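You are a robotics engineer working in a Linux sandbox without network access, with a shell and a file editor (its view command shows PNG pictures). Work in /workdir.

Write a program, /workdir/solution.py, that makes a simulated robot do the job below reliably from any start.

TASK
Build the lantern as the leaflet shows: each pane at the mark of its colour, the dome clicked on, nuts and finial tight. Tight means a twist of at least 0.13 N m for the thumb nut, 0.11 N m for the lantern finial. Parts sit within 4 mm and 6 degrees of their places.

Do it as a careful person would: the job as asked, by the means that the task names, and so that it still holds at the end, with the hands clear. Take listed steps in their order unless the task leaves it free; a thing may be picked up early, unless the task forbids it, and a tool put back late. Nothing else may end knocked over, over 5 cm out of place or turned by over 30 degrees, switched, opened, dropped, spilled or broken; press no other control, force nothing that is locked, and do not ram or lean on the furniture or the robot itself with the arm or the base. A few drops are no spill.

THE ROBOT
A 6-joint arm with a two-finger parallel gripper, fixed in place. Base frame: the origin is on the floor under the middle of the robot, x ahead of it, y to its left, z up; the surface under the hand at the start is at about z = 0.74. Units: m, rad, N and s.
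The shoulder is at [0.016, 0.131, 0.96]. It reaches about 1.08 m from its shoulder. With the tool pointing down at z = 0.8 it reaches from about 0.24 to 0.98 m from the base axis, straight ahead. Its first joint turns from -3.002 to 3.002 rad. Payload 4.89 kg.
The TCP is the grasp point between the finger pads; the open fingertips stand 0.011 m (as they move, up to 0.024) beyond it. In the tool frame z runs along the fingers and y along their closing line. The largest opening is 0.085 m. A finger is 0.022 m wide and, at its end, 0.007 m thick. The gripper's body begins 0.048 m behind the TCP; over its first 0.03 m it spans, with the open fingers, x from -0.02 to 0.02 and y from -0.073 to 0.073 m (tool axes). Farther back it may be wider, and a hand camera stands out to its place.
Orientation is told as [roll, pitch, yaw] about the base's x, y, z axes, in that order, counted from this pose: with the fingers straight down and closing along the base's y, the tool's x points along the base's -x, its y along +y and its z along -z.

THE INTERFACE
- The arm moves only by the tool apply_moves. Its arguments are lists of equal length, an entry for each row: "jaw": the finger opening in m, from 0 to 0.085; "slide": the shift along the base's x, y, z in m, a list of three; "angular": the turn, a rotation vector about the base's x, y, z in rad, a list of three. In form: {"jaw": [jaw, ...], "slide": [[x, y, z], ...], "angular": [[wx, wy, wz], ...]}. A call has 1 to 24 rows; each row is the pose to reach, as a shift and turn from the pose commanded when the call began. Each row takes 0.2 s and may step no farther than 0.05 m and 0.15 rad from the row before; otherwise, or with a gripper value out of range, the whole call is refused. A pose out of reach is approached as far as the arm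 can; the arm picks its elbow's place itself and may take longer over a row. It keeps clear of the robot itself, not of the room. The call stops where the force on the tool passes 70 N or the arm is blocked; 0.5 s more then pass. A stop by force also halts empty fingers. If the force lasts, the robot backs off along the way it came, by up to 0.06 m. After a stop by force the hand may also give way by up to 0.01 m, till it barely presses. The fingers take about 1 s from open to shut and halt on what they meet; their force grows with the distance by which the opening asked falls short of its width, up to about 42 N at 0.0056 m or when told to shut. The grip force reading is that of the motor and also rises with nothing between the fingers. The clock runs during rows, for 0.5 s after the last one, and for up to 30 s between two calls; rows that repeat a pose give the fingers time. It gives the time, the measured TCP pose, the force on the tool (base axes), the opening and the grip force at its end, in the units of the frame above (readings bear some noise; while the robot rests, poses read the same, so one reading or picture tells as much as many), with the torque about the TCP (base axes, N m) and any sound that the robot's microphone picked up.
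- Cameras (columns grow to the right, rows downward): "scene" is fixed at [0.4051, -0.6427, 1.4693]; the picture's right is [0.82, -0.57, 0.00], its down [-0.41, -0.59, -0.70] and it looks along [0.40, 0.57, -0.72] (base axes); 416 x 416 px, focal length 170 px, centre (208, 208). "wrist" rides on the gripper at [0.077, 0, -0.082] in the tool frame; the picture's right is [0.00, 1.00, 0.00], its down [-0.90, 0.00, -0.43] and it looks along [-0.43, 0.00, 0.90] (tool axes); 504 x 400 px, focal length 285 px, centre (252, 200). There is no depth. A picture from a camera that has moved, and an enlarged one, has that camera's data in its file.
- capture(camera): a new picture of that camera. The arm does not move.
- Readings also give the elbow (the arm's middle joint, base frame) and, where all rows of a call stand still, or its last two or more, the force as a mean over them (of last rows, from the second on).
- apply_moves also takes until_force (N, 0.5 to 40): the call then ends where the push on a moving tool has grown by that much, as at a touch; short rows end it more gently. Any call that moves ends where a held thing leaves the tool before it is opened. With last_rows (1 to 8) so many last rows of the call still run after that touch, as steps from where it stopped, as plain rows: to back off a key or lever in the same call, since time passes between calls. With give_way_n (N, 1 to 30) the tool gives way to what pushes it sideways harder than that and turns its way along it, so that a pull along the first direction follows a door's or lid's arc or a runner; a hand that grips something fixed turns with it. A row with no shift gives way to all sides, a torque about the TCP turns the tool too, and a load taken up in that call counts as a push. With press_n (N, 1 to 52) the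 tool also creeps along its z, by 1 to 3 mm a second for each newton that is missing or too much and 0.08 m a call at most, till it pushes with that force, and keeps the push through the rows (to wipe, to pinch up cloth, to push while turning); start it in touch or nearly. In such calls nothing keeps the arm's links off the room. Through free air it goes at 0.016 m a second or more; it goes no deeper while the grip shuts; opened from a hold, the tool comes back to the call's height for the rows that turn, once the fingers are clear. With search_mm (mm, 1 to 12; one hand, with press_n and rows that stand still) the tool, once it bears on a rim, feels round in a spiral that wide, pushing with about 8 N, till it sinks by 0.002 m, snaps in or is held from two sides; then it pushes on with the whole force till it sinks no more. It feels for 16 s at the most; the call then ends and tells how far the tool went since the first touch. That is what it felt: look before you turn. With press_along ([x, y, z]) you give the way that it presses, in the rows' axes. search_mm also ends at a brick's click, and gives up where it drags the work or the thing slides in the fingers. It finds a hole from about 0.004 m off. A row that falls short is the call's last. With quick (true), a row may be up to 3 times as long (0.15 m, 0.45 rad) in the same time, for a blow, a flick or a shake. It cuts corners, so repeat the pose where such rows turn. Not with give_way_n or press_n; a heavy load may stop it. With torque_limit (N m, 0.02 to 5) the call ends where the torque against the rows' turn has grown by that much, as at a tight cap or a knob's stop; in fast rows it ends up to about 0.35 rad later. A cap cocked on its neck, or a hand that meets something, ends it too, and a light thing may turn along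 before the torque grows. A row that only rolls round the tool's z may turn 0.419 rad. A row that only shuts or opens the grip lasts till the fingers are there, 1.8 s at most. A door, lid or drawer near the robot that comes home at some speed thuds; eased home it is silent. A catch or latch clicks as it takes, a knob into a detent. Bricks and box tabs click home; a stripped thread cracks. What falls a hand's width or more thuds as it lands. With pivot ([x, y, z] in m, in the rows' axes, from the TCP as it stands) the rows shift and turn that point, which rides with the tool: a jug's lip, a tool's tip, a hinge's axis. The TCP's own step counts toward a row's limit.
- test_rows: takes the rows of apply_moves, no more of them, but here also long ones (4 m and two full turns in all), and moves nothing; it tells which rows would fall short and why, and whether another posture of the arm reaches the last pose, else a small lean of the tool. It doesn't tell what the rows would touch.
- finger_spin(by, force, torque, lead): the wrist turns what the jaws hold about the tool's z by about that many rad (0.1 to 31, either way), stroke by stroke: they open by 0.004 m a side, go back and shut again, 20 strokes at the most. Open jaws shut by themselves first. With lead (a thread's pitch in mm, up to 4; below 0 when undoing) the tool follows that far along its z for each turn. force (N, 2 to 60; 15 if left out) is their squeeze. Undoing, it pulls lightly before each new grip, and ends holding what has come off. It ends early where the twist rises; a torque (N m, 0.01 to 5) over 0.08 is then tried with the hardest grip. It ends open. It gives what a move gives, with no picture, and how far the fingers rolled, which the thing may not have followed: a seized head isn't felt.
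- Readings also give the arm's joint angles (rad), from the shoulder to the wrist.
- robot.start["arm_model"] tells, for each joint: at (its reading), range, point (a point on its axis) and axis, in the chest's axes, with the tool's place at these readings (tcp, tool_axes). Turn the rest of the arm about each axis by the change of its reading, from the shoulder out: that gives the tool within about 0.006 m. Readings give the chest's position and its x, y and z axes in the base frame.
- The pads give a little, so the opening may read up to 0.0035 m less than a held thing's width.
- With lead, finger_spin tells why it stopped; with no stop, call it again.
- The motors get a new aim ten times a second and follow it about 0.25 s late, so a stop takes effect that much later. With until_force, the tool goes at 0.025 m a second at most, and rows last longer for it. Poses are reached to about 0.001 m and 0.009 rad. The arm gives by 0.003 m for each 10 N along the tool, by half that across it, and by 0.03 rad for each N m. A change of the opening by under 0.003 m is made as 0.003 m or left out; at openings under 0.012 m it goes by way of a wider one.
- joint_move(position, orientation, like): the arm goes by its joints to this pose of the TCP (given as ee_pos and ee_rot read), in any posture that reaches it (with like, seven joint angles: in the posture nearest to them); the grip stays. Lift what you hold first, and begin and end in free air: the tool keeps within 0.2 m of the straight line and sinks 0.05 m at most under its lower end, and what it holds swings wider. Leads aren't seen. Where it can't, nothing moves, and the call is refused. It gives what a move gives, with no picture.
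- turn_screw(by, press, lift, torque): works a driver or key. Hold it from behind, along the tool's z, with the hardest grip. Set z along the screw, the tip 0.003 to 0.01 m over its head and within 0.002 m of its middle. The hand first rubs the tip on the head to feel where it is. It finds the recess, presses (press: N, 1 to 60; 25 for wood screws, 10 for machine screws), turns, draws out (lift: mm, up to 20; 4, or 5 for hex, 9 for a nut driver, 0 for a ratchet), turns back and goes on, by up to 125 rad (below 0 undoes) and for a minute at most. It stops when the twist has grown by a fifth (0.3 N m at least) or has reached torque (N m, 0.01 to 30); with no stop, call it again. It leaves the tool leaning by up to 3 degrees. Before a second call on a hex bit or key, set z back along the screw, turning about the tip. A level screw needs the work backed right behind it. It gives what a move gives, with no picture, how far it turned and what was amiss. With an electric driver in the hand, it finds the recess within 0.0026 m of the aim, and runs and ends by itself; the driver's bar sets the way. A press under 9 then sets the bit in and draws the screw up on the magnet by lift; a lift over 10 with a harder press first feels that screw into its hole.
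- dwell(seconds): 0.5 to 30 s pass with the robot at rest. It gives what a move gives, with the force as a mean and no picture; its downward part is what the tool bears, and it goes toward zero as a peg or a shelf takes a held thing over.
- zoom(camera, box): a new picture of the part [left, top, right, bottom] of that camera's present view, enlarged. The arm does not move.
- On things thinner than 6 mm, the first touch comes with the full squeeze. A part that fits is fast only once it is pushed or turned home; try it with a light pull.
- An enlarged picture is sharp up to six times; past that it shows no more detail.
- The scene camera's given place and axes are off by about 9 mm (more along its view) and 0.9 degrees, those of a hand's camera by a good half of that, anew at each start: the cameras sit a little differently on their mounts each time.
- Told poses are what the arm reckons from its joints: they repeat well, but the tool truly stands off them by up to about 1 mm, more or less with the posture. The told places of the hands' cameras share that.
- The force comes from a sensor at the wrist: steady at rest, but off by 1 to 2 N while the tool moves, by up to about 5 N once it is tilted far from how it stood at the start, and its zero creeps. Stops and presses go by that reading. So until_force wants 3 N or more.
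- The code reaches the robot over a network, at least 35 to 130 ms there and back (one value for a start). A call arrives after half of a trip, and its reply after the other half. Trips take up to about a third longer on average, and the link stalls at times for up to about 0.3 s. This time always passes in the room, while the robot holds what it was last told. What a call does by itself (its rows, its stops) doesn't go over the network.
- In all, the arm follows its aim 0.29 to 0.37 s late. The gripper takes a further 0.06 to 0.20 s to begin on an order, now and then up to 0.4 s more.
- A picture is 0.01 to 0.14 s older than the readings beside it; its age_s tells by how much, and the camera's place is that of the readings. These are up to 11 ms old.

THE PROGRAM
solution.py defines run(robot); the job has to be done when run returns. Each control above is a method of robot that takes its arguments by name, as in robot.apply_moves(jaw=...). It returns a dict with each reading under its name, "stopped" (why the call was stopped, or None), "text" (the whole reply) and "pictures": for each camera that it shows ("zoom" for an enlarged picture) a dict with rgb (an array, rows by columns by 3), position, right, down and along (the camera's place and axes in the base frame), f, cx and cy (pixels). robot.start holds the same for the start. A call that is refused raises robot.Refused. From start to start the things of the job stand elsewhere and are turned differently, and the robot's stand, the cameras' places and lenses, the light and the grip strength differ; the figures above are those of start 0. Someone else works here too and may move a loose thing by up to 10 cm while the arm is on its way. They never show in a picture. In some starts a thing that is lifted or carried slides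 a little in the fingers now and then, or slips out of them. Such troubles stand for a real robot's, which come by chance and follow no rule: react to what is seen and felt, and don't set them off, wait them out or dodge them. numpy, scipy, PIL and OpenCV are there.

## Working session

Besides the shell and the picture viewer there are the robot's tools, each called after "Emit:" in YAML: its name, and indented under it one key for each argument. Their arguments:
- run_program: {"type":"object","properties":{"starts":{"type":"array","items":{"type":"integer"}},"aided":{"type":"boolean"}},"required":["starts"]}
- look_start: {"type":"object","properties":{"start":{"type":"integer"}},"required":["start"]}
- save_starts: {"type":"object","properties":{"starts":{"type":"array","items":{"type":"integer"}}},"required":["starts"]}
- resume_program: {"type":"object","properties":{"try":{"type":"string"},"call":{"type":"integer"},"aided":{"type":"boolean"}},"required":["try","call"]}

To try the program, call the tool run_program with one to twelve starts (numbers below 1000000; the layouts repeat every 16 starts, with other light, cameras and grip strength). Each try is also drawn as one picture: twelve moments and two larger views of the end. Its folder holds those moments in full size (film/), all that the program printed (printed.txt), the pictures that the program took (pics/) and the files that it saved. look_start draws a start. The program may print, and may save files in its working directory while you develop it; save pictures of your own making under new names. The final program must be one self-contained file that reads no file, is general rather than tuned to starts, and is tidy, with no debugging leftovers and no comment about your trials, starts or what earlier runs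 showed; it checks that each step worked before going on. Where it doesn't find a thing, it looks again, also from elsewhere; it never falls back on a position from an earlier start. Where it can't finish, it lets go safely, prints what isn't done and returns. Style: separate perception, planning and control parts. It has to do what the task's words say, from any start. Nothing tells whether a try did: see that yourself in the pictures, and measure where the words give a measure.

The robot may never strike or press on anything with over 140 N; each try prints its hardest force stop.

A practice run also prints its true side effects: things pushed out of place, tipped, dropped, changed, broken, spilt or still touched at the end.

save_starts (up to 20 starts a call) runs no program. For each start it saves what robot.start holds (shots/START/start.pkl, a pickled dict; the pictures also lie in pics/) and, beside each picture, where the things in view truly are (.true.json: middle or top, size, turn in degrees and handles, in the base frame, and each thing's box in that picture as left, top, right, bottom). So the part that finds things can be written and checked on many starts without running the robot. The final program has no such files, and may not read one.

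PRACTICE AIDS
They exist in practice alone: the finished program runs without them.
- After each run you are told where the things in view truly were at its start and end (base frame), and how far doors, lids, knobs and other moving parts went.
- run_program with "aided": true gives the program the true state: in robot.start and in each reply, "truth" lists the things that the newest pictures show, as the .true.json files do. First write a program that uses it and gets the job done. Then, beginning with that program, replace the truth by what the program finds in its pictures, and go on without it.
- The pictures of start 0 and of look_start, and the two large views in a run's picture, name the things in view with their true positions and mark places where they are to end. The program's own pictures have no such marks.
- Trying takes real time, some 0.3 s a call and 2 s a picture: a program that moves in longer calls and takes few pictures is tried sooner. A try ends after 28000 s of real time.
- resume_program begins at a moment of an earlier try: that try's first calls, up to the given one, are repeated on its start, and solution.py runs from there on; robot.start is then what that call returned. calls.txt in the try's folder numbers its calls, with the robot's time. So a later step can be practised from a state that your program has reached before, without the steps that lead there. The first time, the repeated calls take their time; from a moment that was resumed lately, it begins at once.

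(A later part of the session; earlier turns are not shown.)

```bash
cd /workdir; ls; wc -l src/*.py dev/*.py; cat src/a_common.py src/a_models.py
```

```text
dev
pics
runs
shots
solution.py
src
start0
  108 src/a_common.py
  146 src/a_models.py
  202 src/b_find.py
  350 src/b_view.py
   83 src/c_kin.py
   44 dev/base0.py
   18 dev/cal1.py
   66 dev/cal2.py
   21 dev/fing.py
   13 dev/layouts.py
   23 dev/lib.py
   12 dev/mont.py
   11 dev/r2.py
   17 dev/rec.py
   30 dev/rect.py
   36 dev/replay.py
   32 dev/survey_collect.py
   19 dev/t_find.py
   12 dev/t_table.py
 1243 total
"""Builds the lantern as its leaflet shows: candle holder, candle, eight panes,
crown, four nuts, dome, bead and finial.

Parts of this file: geometry and part models, perception, planning, control,
and the steps of the job. Poses are 4 x 4 matrices in the base frame; units are
m, rad and N.
"""
from dataclasses import dataclass
from functools import cached_property

import cv2
import numpy as np
from scipy import ndimage
from scipy.optimize import least_squares
from scipy.spatial.transform import Rotation

MM = 1e-3
DEG = np.pi / 180
UP = np.array([0.0, 0.0, 1.0])


class Trouble(Exception):
    """A step did not work."""


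# ======================================================================
# Geometry
# ======================================================================

def unit(v):
    return v / np.maximum(np.linalg.norm(v, axis=-1, keepdims=True), 1e-12)


def wrap(angle, period=2 * np.pi):
    return (angle + period / 2) % period - period / 2


def level(angle):
    """The level unit vector of that bearing."""
    return np.array([np.cos(angle), np.sin(angle), 0.0])


def bearing(v):
    return np.arctan2(v[1], v[0])


def rotation(vector):
    return Rotation.from_rotvec(vector).as_matrix()


def rotation_vector(matrix):
    return Rotation.from_matrix(matrix).as_rotvec()


def rotation_between(a, b):
    """The shortest rotation vector that takes direction a to direction b."""
    axis = np.cross(a, b)
    return unit(axis) * np.arctan2(np.linalg.norm(axis), a @ b)


def pose(position=(0, 0, 0), axes=None):
    result = np.eye(4)
    result[:3, 3] = position
    if axes is not None:
        result[:3, :3] = axes
    return result


def standing(position, yaw=0.0):
    return pose(position, rotation(UP * yaw))


def shifted(p, shift):
    return pose(p[:3, 3] + shift, p[:3, :3])


def inverse(p):
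    return pose(-p[:3, :3].T @ p[:3, 3], p[:3, :3].T)


def transform(p, points):
    return np.asarray(points) @ p[:3, :3].T + p[:3, 3]


def lean_of(p):
    """The angle between a pose's z axis and the vertical."""
    return np.arccos(np.clip(p[2, 2], -1, 1))


FINGERS_DOWN = np.diag([-1.0, 1.0, -1.0])


def tool_axes(yaw, lean=0.0):
    """Fingers down at this yaw, then leant about their closing line so that
    they point ahead (away from the camera's side) by that angle."""
    return rotation(UP * yaw) @ rotation([0, -lean, 0]) @ FINGERS_DOWN


def circle(radius, z=0.0, centre=(0.0, 0.0), count=48, phase=0.0):
    a = phase + np.arange(count) * 2 * np.pi / count
    return np.stack([centre[0] + radius * np.cos(a), centre[1] + radius * np.sin(a),
                     np.full(count, z)], axis=1)


def box(xs, ys, zs):
    return np.array([[x, y, z] for x in xs for y in ys for z in zs], float)


# ======================================================================
# Models of the parts and of the hand
# ======================================================================

@dataclass(eq=False)
class Shape:
    """A part as a union of convex solids, with its origin in the middle of its foot."""
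    name: str
    finish: str
    solids: list
    windows: tuple = ()     # pairs of rims between which the background shows
    is_round: bool = True

    @cached_property
    def vertices(self):
        return np.vstack(self.solids)

    @cached_property
    def height(self):
        return self.vertices[:, 2].max()

    @cached_property
    def radius(self):
        return np.linalg.norm(self.vertices[:, :2], axis=1).max()


def turned(*pieces):
    """Solids of revolution, each from its (radius, height) pairs in mm."""
    return [np.vstack([circle(r * MM, z * MM) for r, z in piece]) for piece in pieces]


def slab(length_x, length_y, foot, top):
    return box((-length_x / 2, length_x / 2), (-length_y / 2, length_y / 2), (foot, top)) * MM


def disc(radius, foot, top, centre=(0, 0), count=48, phase=0.0):
    return np.vstack([circle(radius * MM, z * MM, centre, count, phase) for z in (foot, top)])


# The cage: side k faces k * 45 degrees; a post stands between each two sides,
# and every other post has a stud.
SIDE_COLOURS = ("red", "green", "yellow", "blue") * 2
FLOOR_HEIGHT = 20 * MM
POST_HEIGHT = 121 * MM
STUD_HEIGHT = 135 * MM
SLOT_RADIUS = 74.2 * MM
MARKS = ((63.8 * MM, 5.7 * MM, 16 * MM), (83.8 * MM, 3.2 * MM, 18 * MM))  # radius, half sizes
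POSTS = [80.4 * MM * level((22.5 + 45 * k) * DEG) for k in range(8)]
STUDS = POSTS[::2]
THREAD_PITCH_MM = 0.8

RACK_POCKETS = np.array([-108, -36, 36, 108]) * MM
RACK_FLOOR, RACK_HEIGHT = 8 * MM, 30 * MM
CROWN_PLATE, COLLAR_RADIUS = 3 * MM, 47.5 * MM
NECK_TOP = 96 * MM

CAGE = Shape("cage", "brass", [disc(95.8, 0, 20, count=8, phase=22.5 * DEG)]
             + [disc(10, 20, 121, post, 12) for post in POSTS]
             + [disc(2.5, 121, 135, stud, 12) for stud in STUDS], is_round=False)
CROWN = Shape("crown", "brass", [disc(77, 0, 3, count=96), disc(49.5, 3, 20, count=96)]
              + [disc(9 if k % 2 else 12, 0, 3, post, 32) for k, post in enumerate(POSTS)],
              windows=[np.split(disc(45.5, 0, 20, count=96), 2)]
              + [np.split(disc(3.1, 0, 3, stud, 24), 2) for stud in STUDS], is_round=False)
RACK = Shape("rack", "wood", [slab(56, 288, 0, 8), slab(19, 288, 8, 30)], is_round=False)
PANE = Shape("pane", "glass", [slab(4, 52, 0, 100)], is_round=False)
HOLDER = Shape("candle holder", "brass", turned(
    [(16.5, 0), (16.5, 11.5), (6, 18)], [(6, 18), (6, 40)], [(6, 40), (16, 45), (16, 68)]))
CANDLE = Shape("candle", "wax", turned([(10.2, 0), (10.2, 54), (3, 58)]))
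NUT = Shape("thumb nut", "brass", turned([(9.9, 0), (9.9, 12), (9, 18), (4, 23)]))
BEAD = Shape("bead", "green", turned([(9, 0), (14, 7), (14, 17), (9, 24)]))
FINIAL = Shape("finial", "brass", turned(
    [(9, 0), (12, 4), (12, 13), (6, 22)], [(6, 22), (0.8, 36)]))
DOME = Shape("dome", "brass", turned(
    [(53.5, 0), (53.5, 13)],
    [(53, 13), (57.5, 21), (59, 30), (56, 41), (47, 52), (33, 62), (19, 69)],
    [(19, 69), (11, 76)], [(11, 76), (11, 96)], [(2.4, 96), (2.4, 129)]))


@dataclass(eq=False)
class Thing:
    """One part and where it is."""
    shape: Shape
    pose: np.ndarray
    colour: str = None
    seat: "Thing" = None    # what carries it: a rack or the cage

    @property
    def position(self):
        return self.pose[:3, 3]

    @property
    def yaw(self):
        return bearing(self.pose[:3, 0])

    @property
    def upright(self):
        return lean_of(self.pose) < 20 * DEG

    @property
    def solids(self):
        return [transform(self.pose, solid) for solid in self.shape.solids]

    def __str__(self):
        return f"{self.colour} {self.shape.name}" if self.colour else self.shape.name


def pocket_pose(rack, index):
    return rack.pose @ pose([0, RACK_POCKETS[index], RACK_FLOOR])


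def slot_pose(cage, side):
    angle = side * 45 * DEG
    return cage.pose @ standing(SLOT_RADIUS * level(angle) + FLOOR_HEIGHT * UP, angle)


def lying(shape, point, direction):
    """The pose of a round part on its side, with its foot's middle above the point."""
    along = level(direction)
    axes = np.stack([-UP, np.cross(UP, along), along], axis=1)
    return pose(np.asarray(point) + shape.radius * UP, axes)


# The hand camera's nominal place in the tool frame; its axes are right, down, along.
CAMERA_MOUNT = pose([0.077, 0.0, -0.0808],
                    rotation([0, -25.49 * DEG, 0]) @ rotation(UP * 90 * DEG))
PAD_HALF_WIDTH = 11 * MM


def fingertip_depth(opening):
    """How far the fingertips stand beyond the TCP; they swing on links."""
    link = 57 * MM
    return 24 * MM - link + np.sqrt(link ** 2 - (opening / 2 - 6 * MM) ** 2)


def finger_solids(opening):
    """Pads, their backs and their links, in the tool frame."""
    y, tip = opening / 2 / MM, fingertip_depth(opening) / MM
    one_side = [
        box((-11, 11), (y, y + 7), (tip - 38, tip)),
        box((-8, 8), (y + 7, y + 14), (tip - 38, tip - 9)),
        np.vstack([box((-14, 14), (y, y + 20), [tip - 34]),
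                   box((-20, 20), (0.3 * y, 62 + 0.26 * y), [-50]),
                   box((-14, 14), [56 + 0.4 * y], [-33 - 0.25 * y])])]
    return [solid * [MM, side * MM, MM] for solid in one_side for side in (-1, 1)]
```

```bash
cd /workdir; cat src/b_view.py
```

```text
# ======================================================================
# Perception
# ======================================================================

def ramp(x, zero, one):
    return np.clip((x - zero) / (one - zero), 0, 1).astype(np.float32)


def sample(image, pixels):
    """Interpolated values of an image at an array of (column, row) places."""
    flat = np.clip(pixels.reshape(-1, 2) - 0.5, -9, 9999).astype(np.float32)
    count = len(flat)
    flat = np.vstack([flat, np.zeros((1000 - count % 1000, 2), np.float32)]).reshape(-1, 1000, 2)
    values = cv2.remap(image, flat, None, cv2.INTER_LINEAR, borderMode=cv2.BORDER_REPLICATE)
    return values.reshape((-1,) + image.shape[2:])[:count].reshape(pixels.shape[:-1] + image.shape[2:])


class Camera:
    """What is learnt about a camera: how it truly sits, and how blue it shows the table."""

    def __init__(self):
        self.correction = np.eye(4)
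        self.table_blueness = 0.17


class View:
    """One picture, with its geometry and its colour maps."""

    def __init__(self, picture, camera, opening=None):
        self.rgb = np.asarray(picture["rgb"], np.float32)
        self.f, self.centre = picture["f"], np.array([picture["cx"], picture["cy"]])
        u, _, vt = np.linalg.svd(np.stack([picture[k] for k in ("right", "down", "along")], axis=1))
        self.told = pose(picture["position"], u @ vt)
        self.size = np.array(self.rgb.shape[1::-1])
        self.camera, self.opening = camera, opening

    @property
    def pose(self):
        return self.told @ self.camera.correction

    @property
    def tool(self):
        return self.told @ inverse(CAMERA_MOUNT)

    def project(self, points, camera_pose=None):
        q = transform(inverse(self.pose if camera_pose is None else camera_pose), points)
        return self.centre + self.f * q[..., :2] / np.maximum(q[..., 2:], 5 * MM)

    def on_plane(self, pixels, z):
        rays = np.c_[(pixels - self.centre) / self.f, np.ones(len(pixels))] @ self.pose[:3, :3].T
        eye = self.pose[:3, 3]
        return eye + rays * ((z - eye[2]) / np.minimum(rays[:, 2:], -0.05))

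    def scale(self, point):
        """Pixels per metre at that point."""
        return self.f / max(transform(inverse(self.pose), point)[2], 0.02)

    def cover(self, solids, margin=0):
        """The mask of the pixels that these solids hide."""
        mask = np.zeros(self.rgb.shape[:2], np.uint8)
        for solid in solids:
            corners = np.clip(self.project(solid) - 0.5, -4000, 4000).round().astype(np.int32)
            cv2.fillConvexPoly(mask, cv2.convexHull(corners), 1)
        if margin:
            mask = cv2.distanceTransform(1 - mask, cv2.DIST_L2, 3) <= margin
        return mask.astype(np.float32)

    def clear(self, solids=(), finger_margin=2 * MM):
        """The mask of the pixels hidden neither by the fingers nor by these solids."""
        mask = 1 - self.cover(solids, 2)
        if self.opening is not None:
            fingers = [transform(self.tool, s) for s in finger_solids(self.opening)]
            mask *= 1 - self.cover(fingers, finger_margin * self.scale(self.tool[:3, 3]))
        mask[:3] = mask[-3:] = mask[:, :3] = mask[:, -3:] = 0
        return mask

    @cached_property
    def channels(self):
        return cv2.split(cv2.GaussianBlur(self.rgb, (0, 0), 0.8))

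    @cached_property
    def blueness(self):
        r, g, b = self.channels
        rest = np.maximum(r, g)
        return (b - rest) / (b + rest + 16)

    @cached_property
    def maps(self):
        """How much each pixel looks like the table, like a part and like each colour."""
        r, g, b = self.channels
        usual = self.camera.table_blueness
        warmth = (r - b) / (r + b + 16)
        hue = (g - b) / np.maximum(r - b, 1)    # 0 for red, 1 for yellow
        bluish = ramp(self.blueness, 0.25 * usual, 0.6 * usual)
        blue = ramp(self.blueness, 1.7 * usual, 2.1 * usual)
        green = ramp((g - r) / (g + r + 16), 0.05, 0.2) * ramp(self.blueness, 0.04, -0.02)
        warm = ramp(warmth, 0.0, 0.15)
        table = bluish * (1 - blue)
        return {
            "table": table, "part": 1 - table, "bluish": bluish, "blue": blue, "green": green,
            "red": ramp(warmth, 0.15, 0.3) * ramp(hue, 0.4, 0.25),
            "yellow": ramp(warmth, 0.25, 0.45) * ramp(hue, 0.55, 0.7) * (1 - green),
            "brass": warm * ramp(hue, 0.3, 0.45) * (1 - green),
            "wood": warm * (1 - green),
            "wax": (1 - bluish) * (1 - warm) * (1 - green) * ramp(g, 35, 60)}


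@dataclass
class Edges:
    """Points on a model's edges as one view should show them."""
    view: View
    points: np.ndarray      # in the base frame
    normals: np.ndarray     # outward, in the picture
    inner: np.ndarray       # map of what is expected inside the edge
    outer: np.ndarray       # and outside it

    def evidence(self, shifts, gap):
        """For each shift of the model, how many points have the expected two sides."""
        pixels = self.view.project(self.points + shifts[:, None])
        step = gap * self.normals
        return (sample(self.inner, pixels - step) * sample(self.outer, pixels + step)).sum(axis=1)

    def measure(self, reach):
        """The best edge along each normal: its pixel, and whether there is one."""
        expected = self.view.project(self.points)
        steps = np.arange(-np.ceil(reach) - 5, np.ceil(reach) + 5.1, 0.5)
        line = expected[:, None] + steps[:, None] * self.normals[:, None]
        along = self.normals[:, None, ::-1] * [1, -1]
        colours = sum(sample(self.view.rgb, line + k * along) for k in (-1, 0, 1)) / 3
        slope = 2 * np.linalg.norm(ndimage.gaussian_filter1d(colours, 2, axis=1, order=1), axis=2)
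        inner, outer = (ndimage.uniform_filter1d(sample(m, line), 5, axis=1)
                        for m in (self.inner, self.outer))
        support = inner[:, 4:-16] * outer[:, 16:-4]
        before, here, after = slope[:, 9:-11], slope[:, 10:-10], slope[:, 11:-9]
        offsets = steps[10:-10]
        is_edge = (here >= before) & (here > after) & (here > 2.5) & (support > 0.3)
        score = is_edge * support * np.sqrt(here) / (1 + (offsets / (reach + 1)) ** 2)
        best = (np.arange(len(score)), score.argmax(axis=1))
        bend = np.minimum(before[best] - 2 * here[best] + after[best], -1e-6)
        offset = offsets[best[1]] + np.clip(0.25 * (before[best] - after[best]) / bend, -0.5, 0.5)
        return expected + offset[:, None] * self.normals, is_edge[best]


class Contour:
    """The outline of a convex solid in a view."""

    def __init__(self, view, solid):
        pixels = view.project(solid)
        order = cv2.convexHull(pixels.astype(np.float32), returnPoints=False)[:, 0]
        self.corners, self.pixels = solid[order], pixels[order]
        sides = np.roll(self.pixels, -1, axis=0) - self.pixels
        self.lengths = np.linalg.norm(sides, axis=1) + 1e-9
        self.normals = unit(sides[:, ::-1] * [1, -1])

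    def contains(self, pixels):
        return (pixels @ self.normals.T < (self.pixels * self.normals).sum(axis=1)).all(axis=1)

    def samples(self, spacing):
        ends = np.cumsum(self.lengths)
        at = np.arange(spacing / 2, ends[-1], spacing)
        side = np.searchsorted(ends, at)
        left = ((ends[side] - at) / self.lengths[side])[:, None]
        following = np.roll(self.corners, -1, axis=0)
        return left * self.corners[side] + (1 - left) * following[side], self.normals[side]


def visible_edges(view, points, normals, clear, inner, outer):
    points, normals = np.vstack(points), np.vstack(normals)
    shown = sample(clear, view.project(points)) > 0.9
    return Edges(view, points[shown], normals[shown], view.maps[inner], view.maps[outer])


def outline_edges(view, shape, at, clear):
    """The silhouette of a shape against the table."""
    spacing = max(2.0, view.scale(at[:3, 3]) * max(shape.radius, shape.height / 2) / 30)
    contours = [Contour(view, transform(at, solid)) for solid in shape.solids]
    points, normals = [], []
    for contour in contours:
        p, n = contour.samples(spacing)
        outside = view.project(p) + 0.3 * n
        keep = ~np.any([other.contains(outside) for other in contours], axis=0)
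        points.append(p[keep])
        normals.append(n[keep])
    for rims in shape.windows:
        pair = [Contour(view, transform(at, rim)) for rim in rims]
        for contour, other in (pair, pair[::-1]):
            p, n = contour.samples(spacing)
            keep = other.contains(view.project(p))
            points.append(p[keep])
            normals.append(-n[keep])
    return [visible_edges(view, points, normals, clear, "part", "table")]


def mark_edges(view, at, clear):
    """The borders of the cage's marks; the yellow ones differ too little from brass."""
    result = []
    for colour, looks in (("red", "red"), ("green", "green"), ("blue", "bluish")):
        points, normals = [], []
        for side in np.flatnonzero(np.array(SIDE_COLOURS) == colour):
            for radius, half_x, half_y in MARKS:
                mark = box((radius - half_x, radius + half_x), (-half_y, half_y), [FLOOR_HEIGHT])
                mark = transform(at @ standing((0, 0, 0), side * 45 * DEG), mark)
                p, n = Contour(view, mark).samples(2.5 * MM * view.scale(mark[0]))
                points.append(p)
                normals.append(n)
        result.append(visible_edges(view, points, normals, clear, looks, "brass"))
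    return result


def motion(twist):
    return pose(twist[3:], rotation(twist[:3]))


def solve(residuals, x, spread, tolerance, weight):
    """Robust Gauss-Newton steps. spread is how far each unknown is expected to be from
    zero; an unknown with no spread stays fixed."""
    x, free = x.copy(), np.flatnonzero(spread)
    for _ in range(4):
        r = residuals(x)
        slopes = np.stack([(residuals(x + 1e-6 * np.eye(len(x))[k]) - r) / 1e-6 for k in free], 1)
        w = weight / (1 + (r / tolerance) ** 2) ** 2
        prior = 1 / spread[free] ** 2
        x[free] -= np.linalg.solve(slopes.T @ (w[:, None] * slopes) + np.diag(prior),
                                   slopes.T @ (w * r) + prior * x[free])
    return x


@dataclass
class Fit:
    pose: np.ndarray
    share: float    # of the model's visible edge points, those that the pictures bear out
    count: int      # and their number


def fit_edges(edges_at, start, spread, reach, frame=None):
    """Moves a model till its edges lie on those of the pictures.

    edges_at(pose) gives the model's Edges. spread holds the expected turns and shifts
    in frame (by default the base's axes at the model's origin). reach is how far the
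    edges may be off at first."""
    frame = pose(start[:3, 3]) if frame is None else frame
    twist, current, share, count = np.zeros(6), start, 0.0, 0
    for distance in np.geomspace(reach, 0.7 * MM, 4):
        matches, total = [], 0
        for edges in edges_at(current):
            total += len(edges.points)
            if len(edges.points):
                scale = edges.view.scale(current[:3, 3])
                pixels, found = edges.measure(max(2.0, distance * scale))
                matches.append((edges.view, transform(inverse(current), edges.points[found]),
                                pixels[found], edges.normals[found] / max(1.0, 0.4 * MM * scale),
                                min(distance * scale, distance / (0.4 * MM))))
        found = sum(len(match[1]) for match in matches)
        if found < 8:
            return Fit(start, 0.0, 0)

        def moved(x):
            return frame @ motion(x) @ inverse(frame) @ start

        def residuals(x):
            at = moved(x)
            return np.concatenate([((view.project(transform(at, points)) - pixels) * n).sum(axis=1)
                                   for view, points, pixels, n, _ in matches])

        tolerance = max(1.2, 0.7 * max(match[4] for match in matches))
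        twist = solve(residuals, twist, np.array(spread, float), tolerance, min(1.0, 80 / found))
        current, count = moved(twist), int((abs(residuals(twist)) < 1.2).sum())
        share = count / total
    return Fit(current, share, count)


def best_shift(edges, centre, radius, step, frame=np.eye(3)):
    """The shift within radius, along the frame's x and y, that the pictures bear out best,
    and the share of the edge points that do."""
    grid = np.arange(-round(radius / step), round(radius / step) + 1) * step
    shifts = np.array([(x, y, 0) for x in grid for y in grid]) @ frame.T
    edges = [e for e in edges if len(e.points)]
    if not edges:
        return np.zeros(3), 0.0
    votes = sum(e.evidence(shifts, max(1.5, 0.8 * step * e.view.scale(centre))) for e in edges)
    share = votes / sum(len(e.points) for e in edges)
    best = np.argmax(share - 0.02 * np.linalg.norm(shifts, axis=1) / max(radius, step))
    return shifts[best], share[best]


ON_TABLE = (0, 0, 10 * DEG, 0.02, 0.02, 0)


def fit_on_table(views, shape, guesses, radius, hidden_by=()):
    """Fits the best of these poses of a shape that rests on the table."""
    masks = [view.clear(hidden_by) for view in views]

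    def edges_at(at):
        return [e for view, clear in zip(views, masks) for e in outline_edges(view, shape, at, clear)]

    step = max(radius / 6, 1.5 * MM)
    tried = [(best_shift(edges_at(at), at[:3, 3], radius, step), at) for at in guesses]
    (shift, _), at = max(tried, key=lambda entry: entry[0][1])
    spread = np.array(ON_TABLE)
    if shape.is_round and lean_of(at) < 20 * DEG:
        spread[2] = 0
    return fit_edges(edges_at, shifted(at, shift), spread, 1.5 * step + MM)


def fit_cage(views, guesses, radius, hidden_by=()):
    """Fits the best of these poses of the cage by its marks. hidden_by holds solids
    that stay where they are; the cage's own posts are allowed for."""
    def edges_at(at, with_posts=True):
        posts = [transform(at, s) for s in CAGE.solids[1:]] if with_posts else []
        return [e for view in views for e in mark_edges(view, at, view.clear(posts + list(hidden_by)))]

    step = max(radius / 6, 1.5 * MM)
    tried = [(best_shift(edges_at(at), at[:3, 3], radius, step), at) for at in guesses]
    (shift, _), at = max(tried, key=lambda entry: entry[0][1])
    return fit_edges(edges_at, shifted(at, shift), ON_TABLE, 1.5 * step + MM)


def calibrate(camera, views, cage_pose):
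    """Finds how the hand camera truly sits, and the cage's pose with the table's height,
    from views of the cage from many sides. Returns the pose and each view's agreement."""
    matches = []
    for view in views:
        fit = fit_cage([view], [cage_pose @ standing((0, 0, 0), a * DEG) for a in (-3, 0, 3)], 0.02)
        clear = view.clear([transform(fit.pose, s) for s in CAGE.solids[1:]], 8 * MM)
        fit = fit_edges(lambda at: mark_edges(view, at, clear), fit.pose, [0.05] * 3 + [0.02] * 3, 2 * MM)
        parts = [(e.points, e.normals) + e.measure(2.5) for e in mark_edges(view, fit.pose, clear)
                 if len(e.points)]
        if fit.count >= 60:
            points, normals, pixels, found = (np.concatenate(p) for p in zip(*parts))
            matches.append((view, transform(inverse(fit.pose), points[found]), pixels[found], normals[found]))
    if len(matches) < len(views) - 1:
        raise Trouble("the cage's marks do not show")

    def cage_at(x):
        return pose(x[6:9]) @ cage_pose @ standing((0, 0, 0), x[9])

    def errors(x):
        return [((view.project(transform(cage_at(x), points), view.told @ motion(x[:6])) - pixels)
                 * normals).sum(axis=1) for view, points, pixels, normals in matches]

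    x, spread = np.zeros(10), np.array([0.01] * 3 + [4 * MM] * 3 + [0.02] * 3 + [0.1])
    for tolerance in (50, 10, 3):
        x = solve(lambda y: np.concatenate(errors(y)), x, spread, tolerance, 0.2)
    if max(np.percentile(abs(e), 70) / view.scale(cage_pose[:3, 3])
           for e, (view, *_) in zip(errors(x), matches)) > 0.8 * MM:
        raise Trouble("the views of the cage disagree")
    camera.correction = motion(x[:6])
    return cage_at(x)
```

```bash
cd /workdir; cat src/b_find.py src/c_kin.py
```

```text
class FloorMap:
    """The table from above: where it is bare, and where no view shows it."""

    CELL = 3 * MM
    REACH = 1.3

    def __init__(self, views, height):
        self.height = height
        axis = np.arange(-self.REACH, self.REACH, self.CELL)
        self.bare = np.zeros((len(axis), len(axis)), bool)
        self.shown = np.zeros(self.bare.shape, np.uint8)
        self.warm = np.zeros(self.bare.shape, np.float32)
        for view in views:
            corners = self.cells(view.on_plane(box((0, view.size[0]), (0, view.size[1]), [0])[:, :2], height))
            (x0, y0), (x1, y1) = np.clip([corners.min(axis=0), corners.max(axis=0)], 0, len(axis))
            if x0 == x1 or y0 == y1:
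                continue
            x, y = np.meshgrid(axis[x0:x1], axis[y0:y1], indexing="ij")
            pixels = view.project(np.stack([x, y, np.full(x.shape, height + 4 * MM)], axis=-1))
            shown = sample(view.clear(finger_margin=8 * MM), pixels) > 0.9
            self.shown[x0:x1, y0:y1] += shown
            self.bare[x0:x1, y0:y1] |= shown & (sample(view.maps["table"], pixels) > 0.6)
            self.warm[x0:x1, y0:y1] += shown * sample(view.maps["wood"], pixels)
        self.warm /= np.maximum(self.shown, 1)

    def cells(self, points):
        return np.round((np.asarray(points)[..., :2] + self.REACH) / self.CELL).astype(int)

    def point(self, cell):
        return np.r_[np.array(cell) * self.CELL - self.REACH, self.height]

    def at(self, grid, points):
        cells = np.clip(self.cells(points), 0, len(grid) - 1)
        return grid[cells[..., 0], cells[..., 1]]

    def footprint(self, solids, margin=0.0):
        mask = np.zeros(self.bare.shape, np.uint8)
        for solid in solids:
            cv2.fillConvexPoly(mask, cv2.convexHull(self.cells(solid)[:, ::-1].astype(np.int32)), 1)
        return self.distance_to(mask > 0) <= margin

    def distance_to(self, mask):
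        return cv2.distanceTransform((~mask).astype(np.uint8), cv2.DIST_L2, 5) * self.CELL

    @cached_property
    def top(self):
        """The table top: the hull of the largest bare patch."""
        patches, _ = ndimage.label(ndimage.binary_opening(self.bare, iterations=3))
        sizes = np.bincount(patches.ravel(), minlength=2)[1:]
        cells = np.argwhere(patches == 1 + sizes.argmax())
        return self.footprint([cells * self.CELL - self.REACH] if len(cells) else [])

    @cached_property
    def inside(self):
        """How far each cell is from the table's edge."""
        return self.distance_to(~self.top)

    @cached_property
    def covered(self):
        return (self.shown > 0) & ~self.bare & (self.inside > 0.01)

    def matches(self, shape, yaws, covered, count):
        """The poses at which a large shape's footprint best fits the covered cells."""
        rows, columns = np.nonzero(self.top)
        if not len(rows):
            return []
        window = np.s_[rows.min():rows.max(), columns.min():columns.max()]
        full = (covered * np.clip(0.5 + self.warm, 0, 1))[window].astype(np.float32)
        empty = (~covered)[window].astype(np.float32)
        half = int(shape.radius / self.CELL) + 6
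        scores = []
        for yaw in yaws:
            kernel = np.zeros((2 * half + 1, 2 * half + 1), np.uint8)
            for value, solids in ((1, shape.solids), (0, [rims[0] for rims in shape.windows])):
                for solid in solids:
                    cells = np.round(solid @ rotation(UP * yaw).T / self.CELL)[:, 1::-1] + half
                    cv2.fillConvexPoly(kernel, cv2.convexHull(cells.astype(np.int32)), value)
            core = cv2.erode(kernel, np.ones((3, 3))).astype(np.float32)
            rim = (cv2.dilate(kernel, np.ones((11, 11))) - cv2.dilate(kernel, np.ones((3, 3)))).astype(np.float32)
            scores.append(cv2.filter2D(full, -1, core / core.sum()) ** 3 * cv2.filter2D(empty, -1, rim / rim.sum()))
        best, turn = np.max(scores, axis=0), np.argmax(scores, axis=0)
        poses = []
        while len(poses) < count and best.max() > 0.2:
            x, y = np.unravel_index(best.argmax(), best.shape)
            poses.append(standing(self.point((x + rows.min(), y + columns.min())), yaws[turn[x, y]]))
            best[max(x - 15, 0):x + 15, max(y - 15, 0):y + 15] = 0
        return poses

    def blobs(self, covered):
        """The middles of the covered patches that may be small parts."""
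        depth = ndimage.gaussian_filter(self.distance_to(~covered), 1)
        peaks = (depth == ndimage.maximum_filter(depth, 9)) & (depth > 4 * MM) & (depth < 0.03)
        return [self.point(cell) for cell in np.argwhere(peaks)]


def views_of(views, point, count):
    """The views that show this point best: unhidden and from close above."""
    shown = [view for view in views if sample(view.clear(finger_margin=8 * MM), view.project(point)) > 0.9]
    return sorted(shown, key=lambda view: np.linalg.norm(view.pose[:3, 3] - point))[:count]


def finish_share(views, thing):
    """How much of a thing's silhouette has the colour of its material."""
    masks = [view.cover(thing.solids) * view.clear() for view in views]
    total = sum((mask * view.maps[thing.shape.finish]).sum() for view, mask in zip(views, masks))
    return total / max(sum(mask.sum() for mask in masks), 1)


def find_cage(views, floor):
    """The cage's pose, or None."""
    for guess in floor.matches(CAGE, np.arange(0, 45, 15) * DEG, floor.covered, 3):
        turns = [guess @ standing((0, 0, 0), a * DEG) for a in range(0, 180, 5)]
        fit = fit_cage(views_of(views, guess[:3, 3], 1), turns, 0.018)
        if fit.share > 0.4 and fit.count > 25:
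            return fit.pose
    return None


def pane_colour(views, at):
    """The colour of the pane at this pose, or None if there is none."""
    face = transform(at, box([0], np.linspace(-20, 20, 7), np.linspace(62, 92, 6)) * MM)
    votes = dict.fromkeys(("red", "green", "yellow", "blue", None), 0.0)
    for view in views:
        pixels = view.project(face)
        facing = abs(unit(view.pose[:3, 3] - face[0]) @ at[:3, 0])
        weight = (sample(view.clear(), pixels) > 0.9) * facing ** 2
        for colour in votes:
            votes[colour] += weight @ sample(view.maps[colour or "table"], pixels)
    return max(votes, key=votes.get) if max(votes.values()) > 0 else None


def fit_rack(views, guess, radius, hidden_by=()):
    """Fits a rack's outline, leaving out what its panes may hide."""
    panes = [transform(guess, slab(12, 290, 30, 112))]
    turns = [guess @ standing((0, 0, 0), a * DEG) for a in (-2, 0, 2)]
    return fit_on_table(views, RACK, turns, radius, panes + list(hidden_by))


def fit_crown(views, guess, radius, turns=(0, 45)):
    fits = [fit_on_table(views, CROWN, [guess @ standing((0, 0, 0), a * DEG)], radius) for a in turns]
    return max(fits, key=lambda fit: fit.share)


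def identify(views, point, shapes, hidden_by=()):
    """Which of these small parts stands or lies at the point: (thing, score)."""
    best = (None, 0.0)
    for shape in shapes:
        size = np.array([shape.radius, shape.height / 2])
        if finish_share(views, Thing(Shape("", shape.finish, [disc(6, 4, 16)]), pose(point))) < 0.35:
            continue
        on_side = [lying(shape, point - min(size) * level(a), a) for a in np.arange(0, 360, 20) * DEG]
        for guesses, radius in (([pose(point)], 9 * MM), (on_side, max(size[1] - size[0], 6 * MM))):
            fit = fit_on_table(views, shape, guesses, radius, hidden_by)
            thing = Thing(shape, fit.pose)
            score = fit.share * min(1.0, finish_share(views, thing) / 0.6)
            if not thing.upright and shape is not FINIAL:
                score -= 0.08
            if score > best[1]:
                best = (thing, score)
    return best


def find_things(views, floor, known, wanted):
    """Finds parts of the wanted shapes (a list, with repeats) among what the known
    things leave unexplained."""
    found = []

    def solids():
        return [solid for thing in known + found for solid in thing.solids]

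    def unexplained():
        return floor.covered & ~floor.footprint(solids(), 6 * MM)

    for shape, yaws in ((CROWN, range(0, 45, 5)), (DOME, [0]), (RACK, range(0, 180, 3))):
        for _ in range(wanted.count(shape)):
            for guess in floor.matches(shape, np.array(yaws) * DEG, unexplained(), 3):
                near = views_of(views, guess[:3, 3], 4)
                fit = (fit_rack(near, guess, 0.012) if shape is RACK else
                       fit_crown(near, guess, 0.012) if shape is CROWN else
                       fit_on_table(near, shape, [guess], 0.012))
                if fit.share > 0.4:
                    found.append(Thing(shape, fit.pose))
                    break
    for rack in [thing for thing in found if thing.shape is RACK]:
        for index in range(len(RACK_POCKETS)):
            at = pocket_pose(rack, index)
            colour = pane_colour(views, at)
            if colour:
                found.append(Thing(PANE, at, colour, rack))

    small = [shape for shape in (HOLDER, CANDLE, NUT, BEAD, FINIAL) if shape in wanted]
    tall = solids()
    guesses = [identify(views_of(views, point, 3), point, small, tall) for point in floor.blobs(unexplained())]
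    for thing, score in sorted(guesses, key=lambda guess: -guess[1]):
        if score > 0.4:
            have = sum(other.shape is thing.shape for other in found)
            apart = all(np.linalg.norm((other.position - thing.position)[:2]) > 0.02 for other in found)
            if apart and have < wanted.count(thing.shape):
                found.append(thing)
    return found


class Kinematics:
    """Where the arm's links lie for a pose of the tool, in its starting posture."""

    STRETCH_MARGIN = 4 * MM
    ROLL_MARGIN = 0.12

    def __init__(self, start):
        model = start["arm_model"]
        points = np.array(model["point"]) + start["chest position"]
        across, tool_z = np.array(model["axis"][1]), np.array(model["axis"][6])

        def span(v, without):
            return np.linalg.norm(v - (v @ without) * without)

        self.shoulder = points[0]
        self.upper_arm = span(points[3] - points[1], across)
        self.forearm = span(points[4] - points[3], across)
        self.side = (points[6] - points[0]) @ across
        self.wrist = span(points[6] - points[5], tool_z)
        self.tool = (np.array(model["tcp"]) + start["chest position"] - points[5]) @ tool_z
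        self.roll_limit = model["range"][6][1] - self.ROLL_MARGIN

    def polar(self, point):
        offset = np.asarray(point)[:2] - self.shoulder[:2]
        return np.linalg.norm(offset), bearing(offset)

    def at_polar(self, radius, angle, z):
        return self.shoulder * [1, 1, 0] + radius * level(angle) + z * UP

    def heading(self, point):
        """The bearing of the arm's plane when the wrist is above this point."""
        radius, angle = self.polar(point)
        return angle - np.arcsin(min(self.side / radius, 1.0))

    def links(self, tool):
        """Returns the stretch from shoulder to wrist, the roll of the last joint,
        and the elbow and three wrist joints as points."""
        along = tool[:3, 2]
        hand_root = tool[:3, 3] - self.tool * along
        across = level(self.heading(hand_root) + np.pi / 2)
        outward = unit(np.cross(along, across))
        bend = hand_root - self.wrist * outward
        forearm_end = bend - self.side * across
        line = forearm_end - self.shoulder
        stretch = np.linalg.norm(line)
        part = (stretch ** 2 + self.upper_arm ** 2 - self.forearm ** 2) / (2 * stretch)
        rise = np.sqrt(max(self.upper_arm ** 2 - part ** 2, 0.0))
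        elbow = self.shoulder + (part * line + rise * np.cross(line, across)) / stretch
        roll = np.arctan2(-outward @ tool[:3, 1], -outward @ tool[:3, 0])
        return stretch, roll, np.array([elbow, forearm_end, bend, hand_root])

    def spare_reach(self, tool):
        return self.upper_arm + self.forearm - self.STRETCH_MARGIN - self.links(tool)[0]

    def reaches(self, tool):
        stretch, roll, _ = self.links(tool)
        return (0.16 < stretch <= self.upper_arm + self.forearm - self.STRETCH_MARGIN
                and abs(roll) < self.roll_limit and self.polar(tool[:3, 3])[0] > 0.22)

    def drawn_in(self, tool, spare=0.0):
        """The pose, brought towards the arm's base as far as its reach demands."""
        inward = -level(self.polar(tool[:3, 3])[1])
        for _ in range(8):
            lack = spare - self.spare_reach(tool)
            if lack <= 0:
                break
            tool = shifted(tool, inward * (lack + 0.2 * MM))
        return tool

    def between(self, a, b, count):
        """Poses from a to b, round the arm's base, turning as the last joint allows."""
        def coordinates(p):
            swing = rotation_between(-UP, p[:3, 2])
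            yaw = bearing(-(rotation(-swing) @ p[:3, 0]))
            return np.r_[self.polar(p[:3, 3]), p[2, 3], wrap(yaw - self.heading(p[:3, 3])), swing]

        poses = []
        for c in np.linspace(coordinates(a), coordinates(b), count):
            point = self.at_polar(*c[:3])
            poses.append(pose(point, rotation(c[4:]) @ tool_axes(self.heading(point) + c[3])))
        return poses
```

```bash
cd /workdir; cat dev/rec.py dev/replay.py dev/t_find.py dev/survey_collect.py dev/mont.py
```

```text
import pickle as _pk, time as _tm
class _Rec:
    def __init__(s, robot):
        s._r = robot; s.start = robot.start; s.Refused = robot.Refused; s.n = 0
        s._f = open('log.pkl', 'wb'); s._put('start', {}, robot.start)
    def _put(s, name, kw, r):
        _pk.dump((s.n, name, kw, r), s._f); s._f.flush()
    def __getattr__(s, name):
        fn = getattr(s._r, name)
        def call(**kw):
            r = fn(**kw); s.n += 1; s._put(name, kw, r); return r
        return call
_run = run
def run(robot):
    _run(_Rec(robot))
import pickle,sys,time,glob,os
exec(''.join(open('/workdir/src/'+f).read() for f in os.environ.get('SRC','a_common.py a_models.py b_view.py b_find.py c_kin.py').split()))
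np.set_printoptions(precision=4,suppress=True,linewidth=170)
def readlog(run):
    out=[];f=open(f'/workdir/runs/{run}/log.pkl','rb')
    while True:
        try: out.append(pickle.load(f))
        except Exception: return out
def getviews(log,cam):
    V=[];w=0.085
    for n,name,kw,r in log:
        if name=='note': continue
        w=r.get('width',w)
        if name in('capture','zoom') and kw['camera']=='wrist':
            v=View(r['pictures']['zoom' if name=='zoom' else 'wrist'],cam,w);v.n=n;v.name=name;V.append(v)
    return V
def truths(log):
    T={}
    for n,name,kw,r in log:
        if name=='note': continue
        for t in r.get('truth') or []: T[(t['name'],tuple(t['centre']))]=t
    return list(T.values())
def draw(view,edges,sc=1,reach=3,gamma=1.3):
    im=(255*(view.rgb/255)**(1/gamma)).astype(np.uint8);im=cv2.resize(im,None,fx=sc,fy=sc,interpolation=cv2.INTER_CUBIC)
    for e in edges:
        if e.view is not view or not len(e.points): continue
        px,ok=e.measure(reach);ex=view.project(e.points)
        for p,o,x in zip(px,ok,ex):
            cv2.circle(im,tuple((x*sc-.5).round().astype(int).tolist()),1,(255,255,255) if o else (255,0,255),-1)
            if o and np.linalg.norm(p-x)>1.2: cv2.circle(im,tuple((p*sc-.5).round().astype(int).tolist()),1,(255,0,0),-1)
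    return im
def show(ims,cols,name='v'):
    H=max(i.shape[0] for i in ims);W=max(i.shape[1] for i in ims)
    ims=[np.pad(i,((0,H-i.shape[0]),(0,W-i.shape[1]),(0,0))) for i in ims]
    while len(ims)%cols: ims.append(ims[0]*0)
    cv2.imwrite(f'/workdir/dev/{name}.png',np.vstack([np.hstack(ims[i:i+cols]) for i in range(0,len(ims),cols)])[:,:,::-1])
from replay import *
ims=[]
for run in sys.argv[1:]:
    log=readlog(run);cam=Camera();V=getviews(log,cam);S=[v for v in V if v.name=='capture'];Z=[v for v in V if v.name=='zoom'][:7]
    t0=time.time();floor=FloorMap(S,0.74);c=find_cage(S,floor);t1=time.time()
    c=calibrate(cam,Z,c);t2=time.time()
    print(run,c[:3,3],np.degrees(bearing(c[:3,0])).round(2),rotation_vector(cam.correction[:3,:3]),cam.correction[:3,3])
    floor=FloorMap(S,c[2,3]);cage=Thing(CAGE,c)
    F=find_things(S,floor,[cage],[CROWN,DOME,RACK,RACK,HOLDER,CANDLE,BEAD,FINIAL]+[NUT]*4);t3=time.time()
    T=truths(log);o=[]
    for f in F:
        mid=transform(f.pose,[0,0,f.shape.height/2]);t=min(T,key=lambda t:np.linalg.norm(t['centre']-mid));e=np.linalg.norm((t['centre']-mid)[:2])*1000
        o.append(f"{f.colour or f.shape.name}{'' if f.upright else '(L)'}:{e:.0f}" if e<20 else f'{f}?')
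    print('  ',len(F),' '.join(o),'t %.1f %.1f %.1f'%(t1-t0,t2-t1,t3-t2))
    im=np.zeros(floor.bare.shape+(3,),np.uint8);im[floor.bare]=(40,70,130);im[floor.covered]=(200,160,40);im[(floor.shown>0)&~floor.bare&~floor.covered]=80
    for f in F+[cage]:
        for s in f.solids: cv2.polylines(im,[cv2.convexHull(floor.cells(s)[:,::-1].astype(np.int32))],True,(255,0,0))
    ims.append(im[360:860,230:830][::-1,::-1].copy()[::1,::1])
show([cv2.resize(i,None,fx=.75,fy=.75,interpolation=cv2.INTER_AREA) for i in ims],4)
def run(robot):
    kin=Kinematics(robot.start); last=[robot.start]
    def ee(): return pose(last[0]['ee_pos'],Rotation.from_euler('xyz',last[0]['ee_rot']).as_matrix()@FINGERS_DOWN)
    def go(T,jaw):
        a=ee(); P=kin.between(a,T,200)
        c=np.r_[0,np.cumsum([max(np.linalg.norm(p[:3,3]-q[:3,3])/.045,np.linalg.norm(rotation_vector(p[:3,:3]@q[:3,:3].T))/.135) for p,q in zip(P,P[1:])])]
        n=int(np.ceil(c[-1]*1.05))+1; rows=[P[min(np.searchsorted(c,c[-1]*(i+1)/n),199)] for i in range(n)]+[T]*2
        while rows:
            a=ee(); r=rows[:20]; rows=rows[20:]
            last[0]=robot.apply_moves(jaw=[jaw]*len(r),slide=[(p[:3,3]-a[:3,3]).tolist() for p in r],angular=[rotation_vector(p[:3,:3]@a[:3,:3].T).tolist() for p in r])
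        e=np.linalg.norm(ee()[:3,3]-T[:3,3])
        if e>0.003 or last[0]['stopped']: print('short',e,last[0]['stopped'])
    pic=robot.start['pictures']['scene']; im=cv2.GaussianBlur(pic['rgb'].astype(np.float32),(0,0),0.8);m=im[...,:2].max(2);t=(im[...,2]-m)/(im[...,2]+m+16)
    m=cv2.morphologyEx(((t>.115)&(t<.3)&(im[...,2]>35)).astype(np.uint8),cv2.MORPH_OPEN,np.ones((5,5)))
    k,l,st,_=cv2.connectedComponentsWithStats(m); ys,xs=np.nonzero(l==1+st[1:,4].argmax())
    d=np.stack([(xs+.5-pic['cx'])/pic['f'],(ys+.5-pic['cy'])/pic['f'],np.ones(len(xs))],1)@np.array([pic['right'],pic['down'],pic['along']])
    d=d[d[:,2]<-.1]; P=pic['position']+d*((0.74-pic['position'][2])/d[:,2])[:,None]
    hull=cv2.convexHull(P[:,:2].astype(np.float32))
    n=0
    for rad,z,lean,azs in((0.42,1.14,-0.15,range(-50,130,30)),(0.74,1.10,-0.1,range(120,-60,-20))):
        for az in azs:
            p=kin.at_polar(rad,az*DEG,z)
            if cv2.pointPolygonTest(hull,(float(p[0]),float(p[1])),True)>0.06:
                go(pose(p,tool_axes(az*DEG,lean)),0.0); robot.capture(camera='wrist'); n+=1
    c=np.array([t for t in robot.start['truth'] if t['name']=='lantern cage'][0]['centre']);c[2]=0.76
    az=kin.heading(c)
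    tn=np.array([0.077,0,-0.0805]);Cn=np.array([[0,1,0],[-.9027,0,-.4303],[-.4303,0,.9027]]).T
    for yaw,lean,d,ox,oy in [(0,-0.1,0.48,0,-.25),(0,0.15,0.33,0,-.3),(0.5,-0.1,0.37,.42,-.25),(1.5,-0.1,0.33,0,-.3),(2.6,-0.2,0.34,0,-.25),(0,-0.1,0.37,-.42,-.25),(-1.5,-0.1,0.33,0,-.3)]:
        R=tool_axes(az+yaw,lean); T=kin.drawn_in(pose(c-unit(R@Cn@[ox,oy,1])*d-R@tn,R),0.01)
        go(T,0.0); q=(R@Cn).T@(c-T[:3,3]-R@tn);u,v=252+284.7*q[0]/q[2],200+284.7*q[1]/q[2];h=0.1*284.7/q[2]
        robot.zoom(camera='wrist',box=[int(max(0,u-h*1.26)),int(max(0,v-h)),int(min(504,u+h*1.26)),int(min(400,v+h))])
    print(n,'views; roll',kin.links(ee())[1],last[0]['joint angles'][6],'elbow',kin.links(ee())[2][0].round(3),last[0]['elbow'])
import sys,cv2,numpy as np,glob
# usage: mont.py cols scale files...
cols=int(sys.argv[1]);sc=float(sys.argv[2]);fs=sys.argv[3:]
W,H=int(504*sc),int(400*sc)
ims=[]
for f in fs:
    im=cv2.imread(f)
    k=min(W/im.shape[1],H/im.shape[0]); im=cv2.resize(im,None,fx=k,fy=k,interpolation=cv2.INTER_CUBIC if k>1 else cv2.INTER_AREA)
    o=np.zeros((H,W,3),np.uint8);o[:im.shape[0],:im.shape[1]]=im[:H,:W]
    cv2.putText(o,'/'.join(f.split('/')[-2:])[-34:-4],(3,12),0,0.4,(255,255,255),1);ims.append(o)
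while len(ims)%cols: ims.append(np.zeros((H,W,3),np.uint8))
cv2.imwrite('/workdir/dev/v.png',np.vstack([np.hstack(ims[i:i+cols]) for i in range(0,len(ims),cols)]))
```

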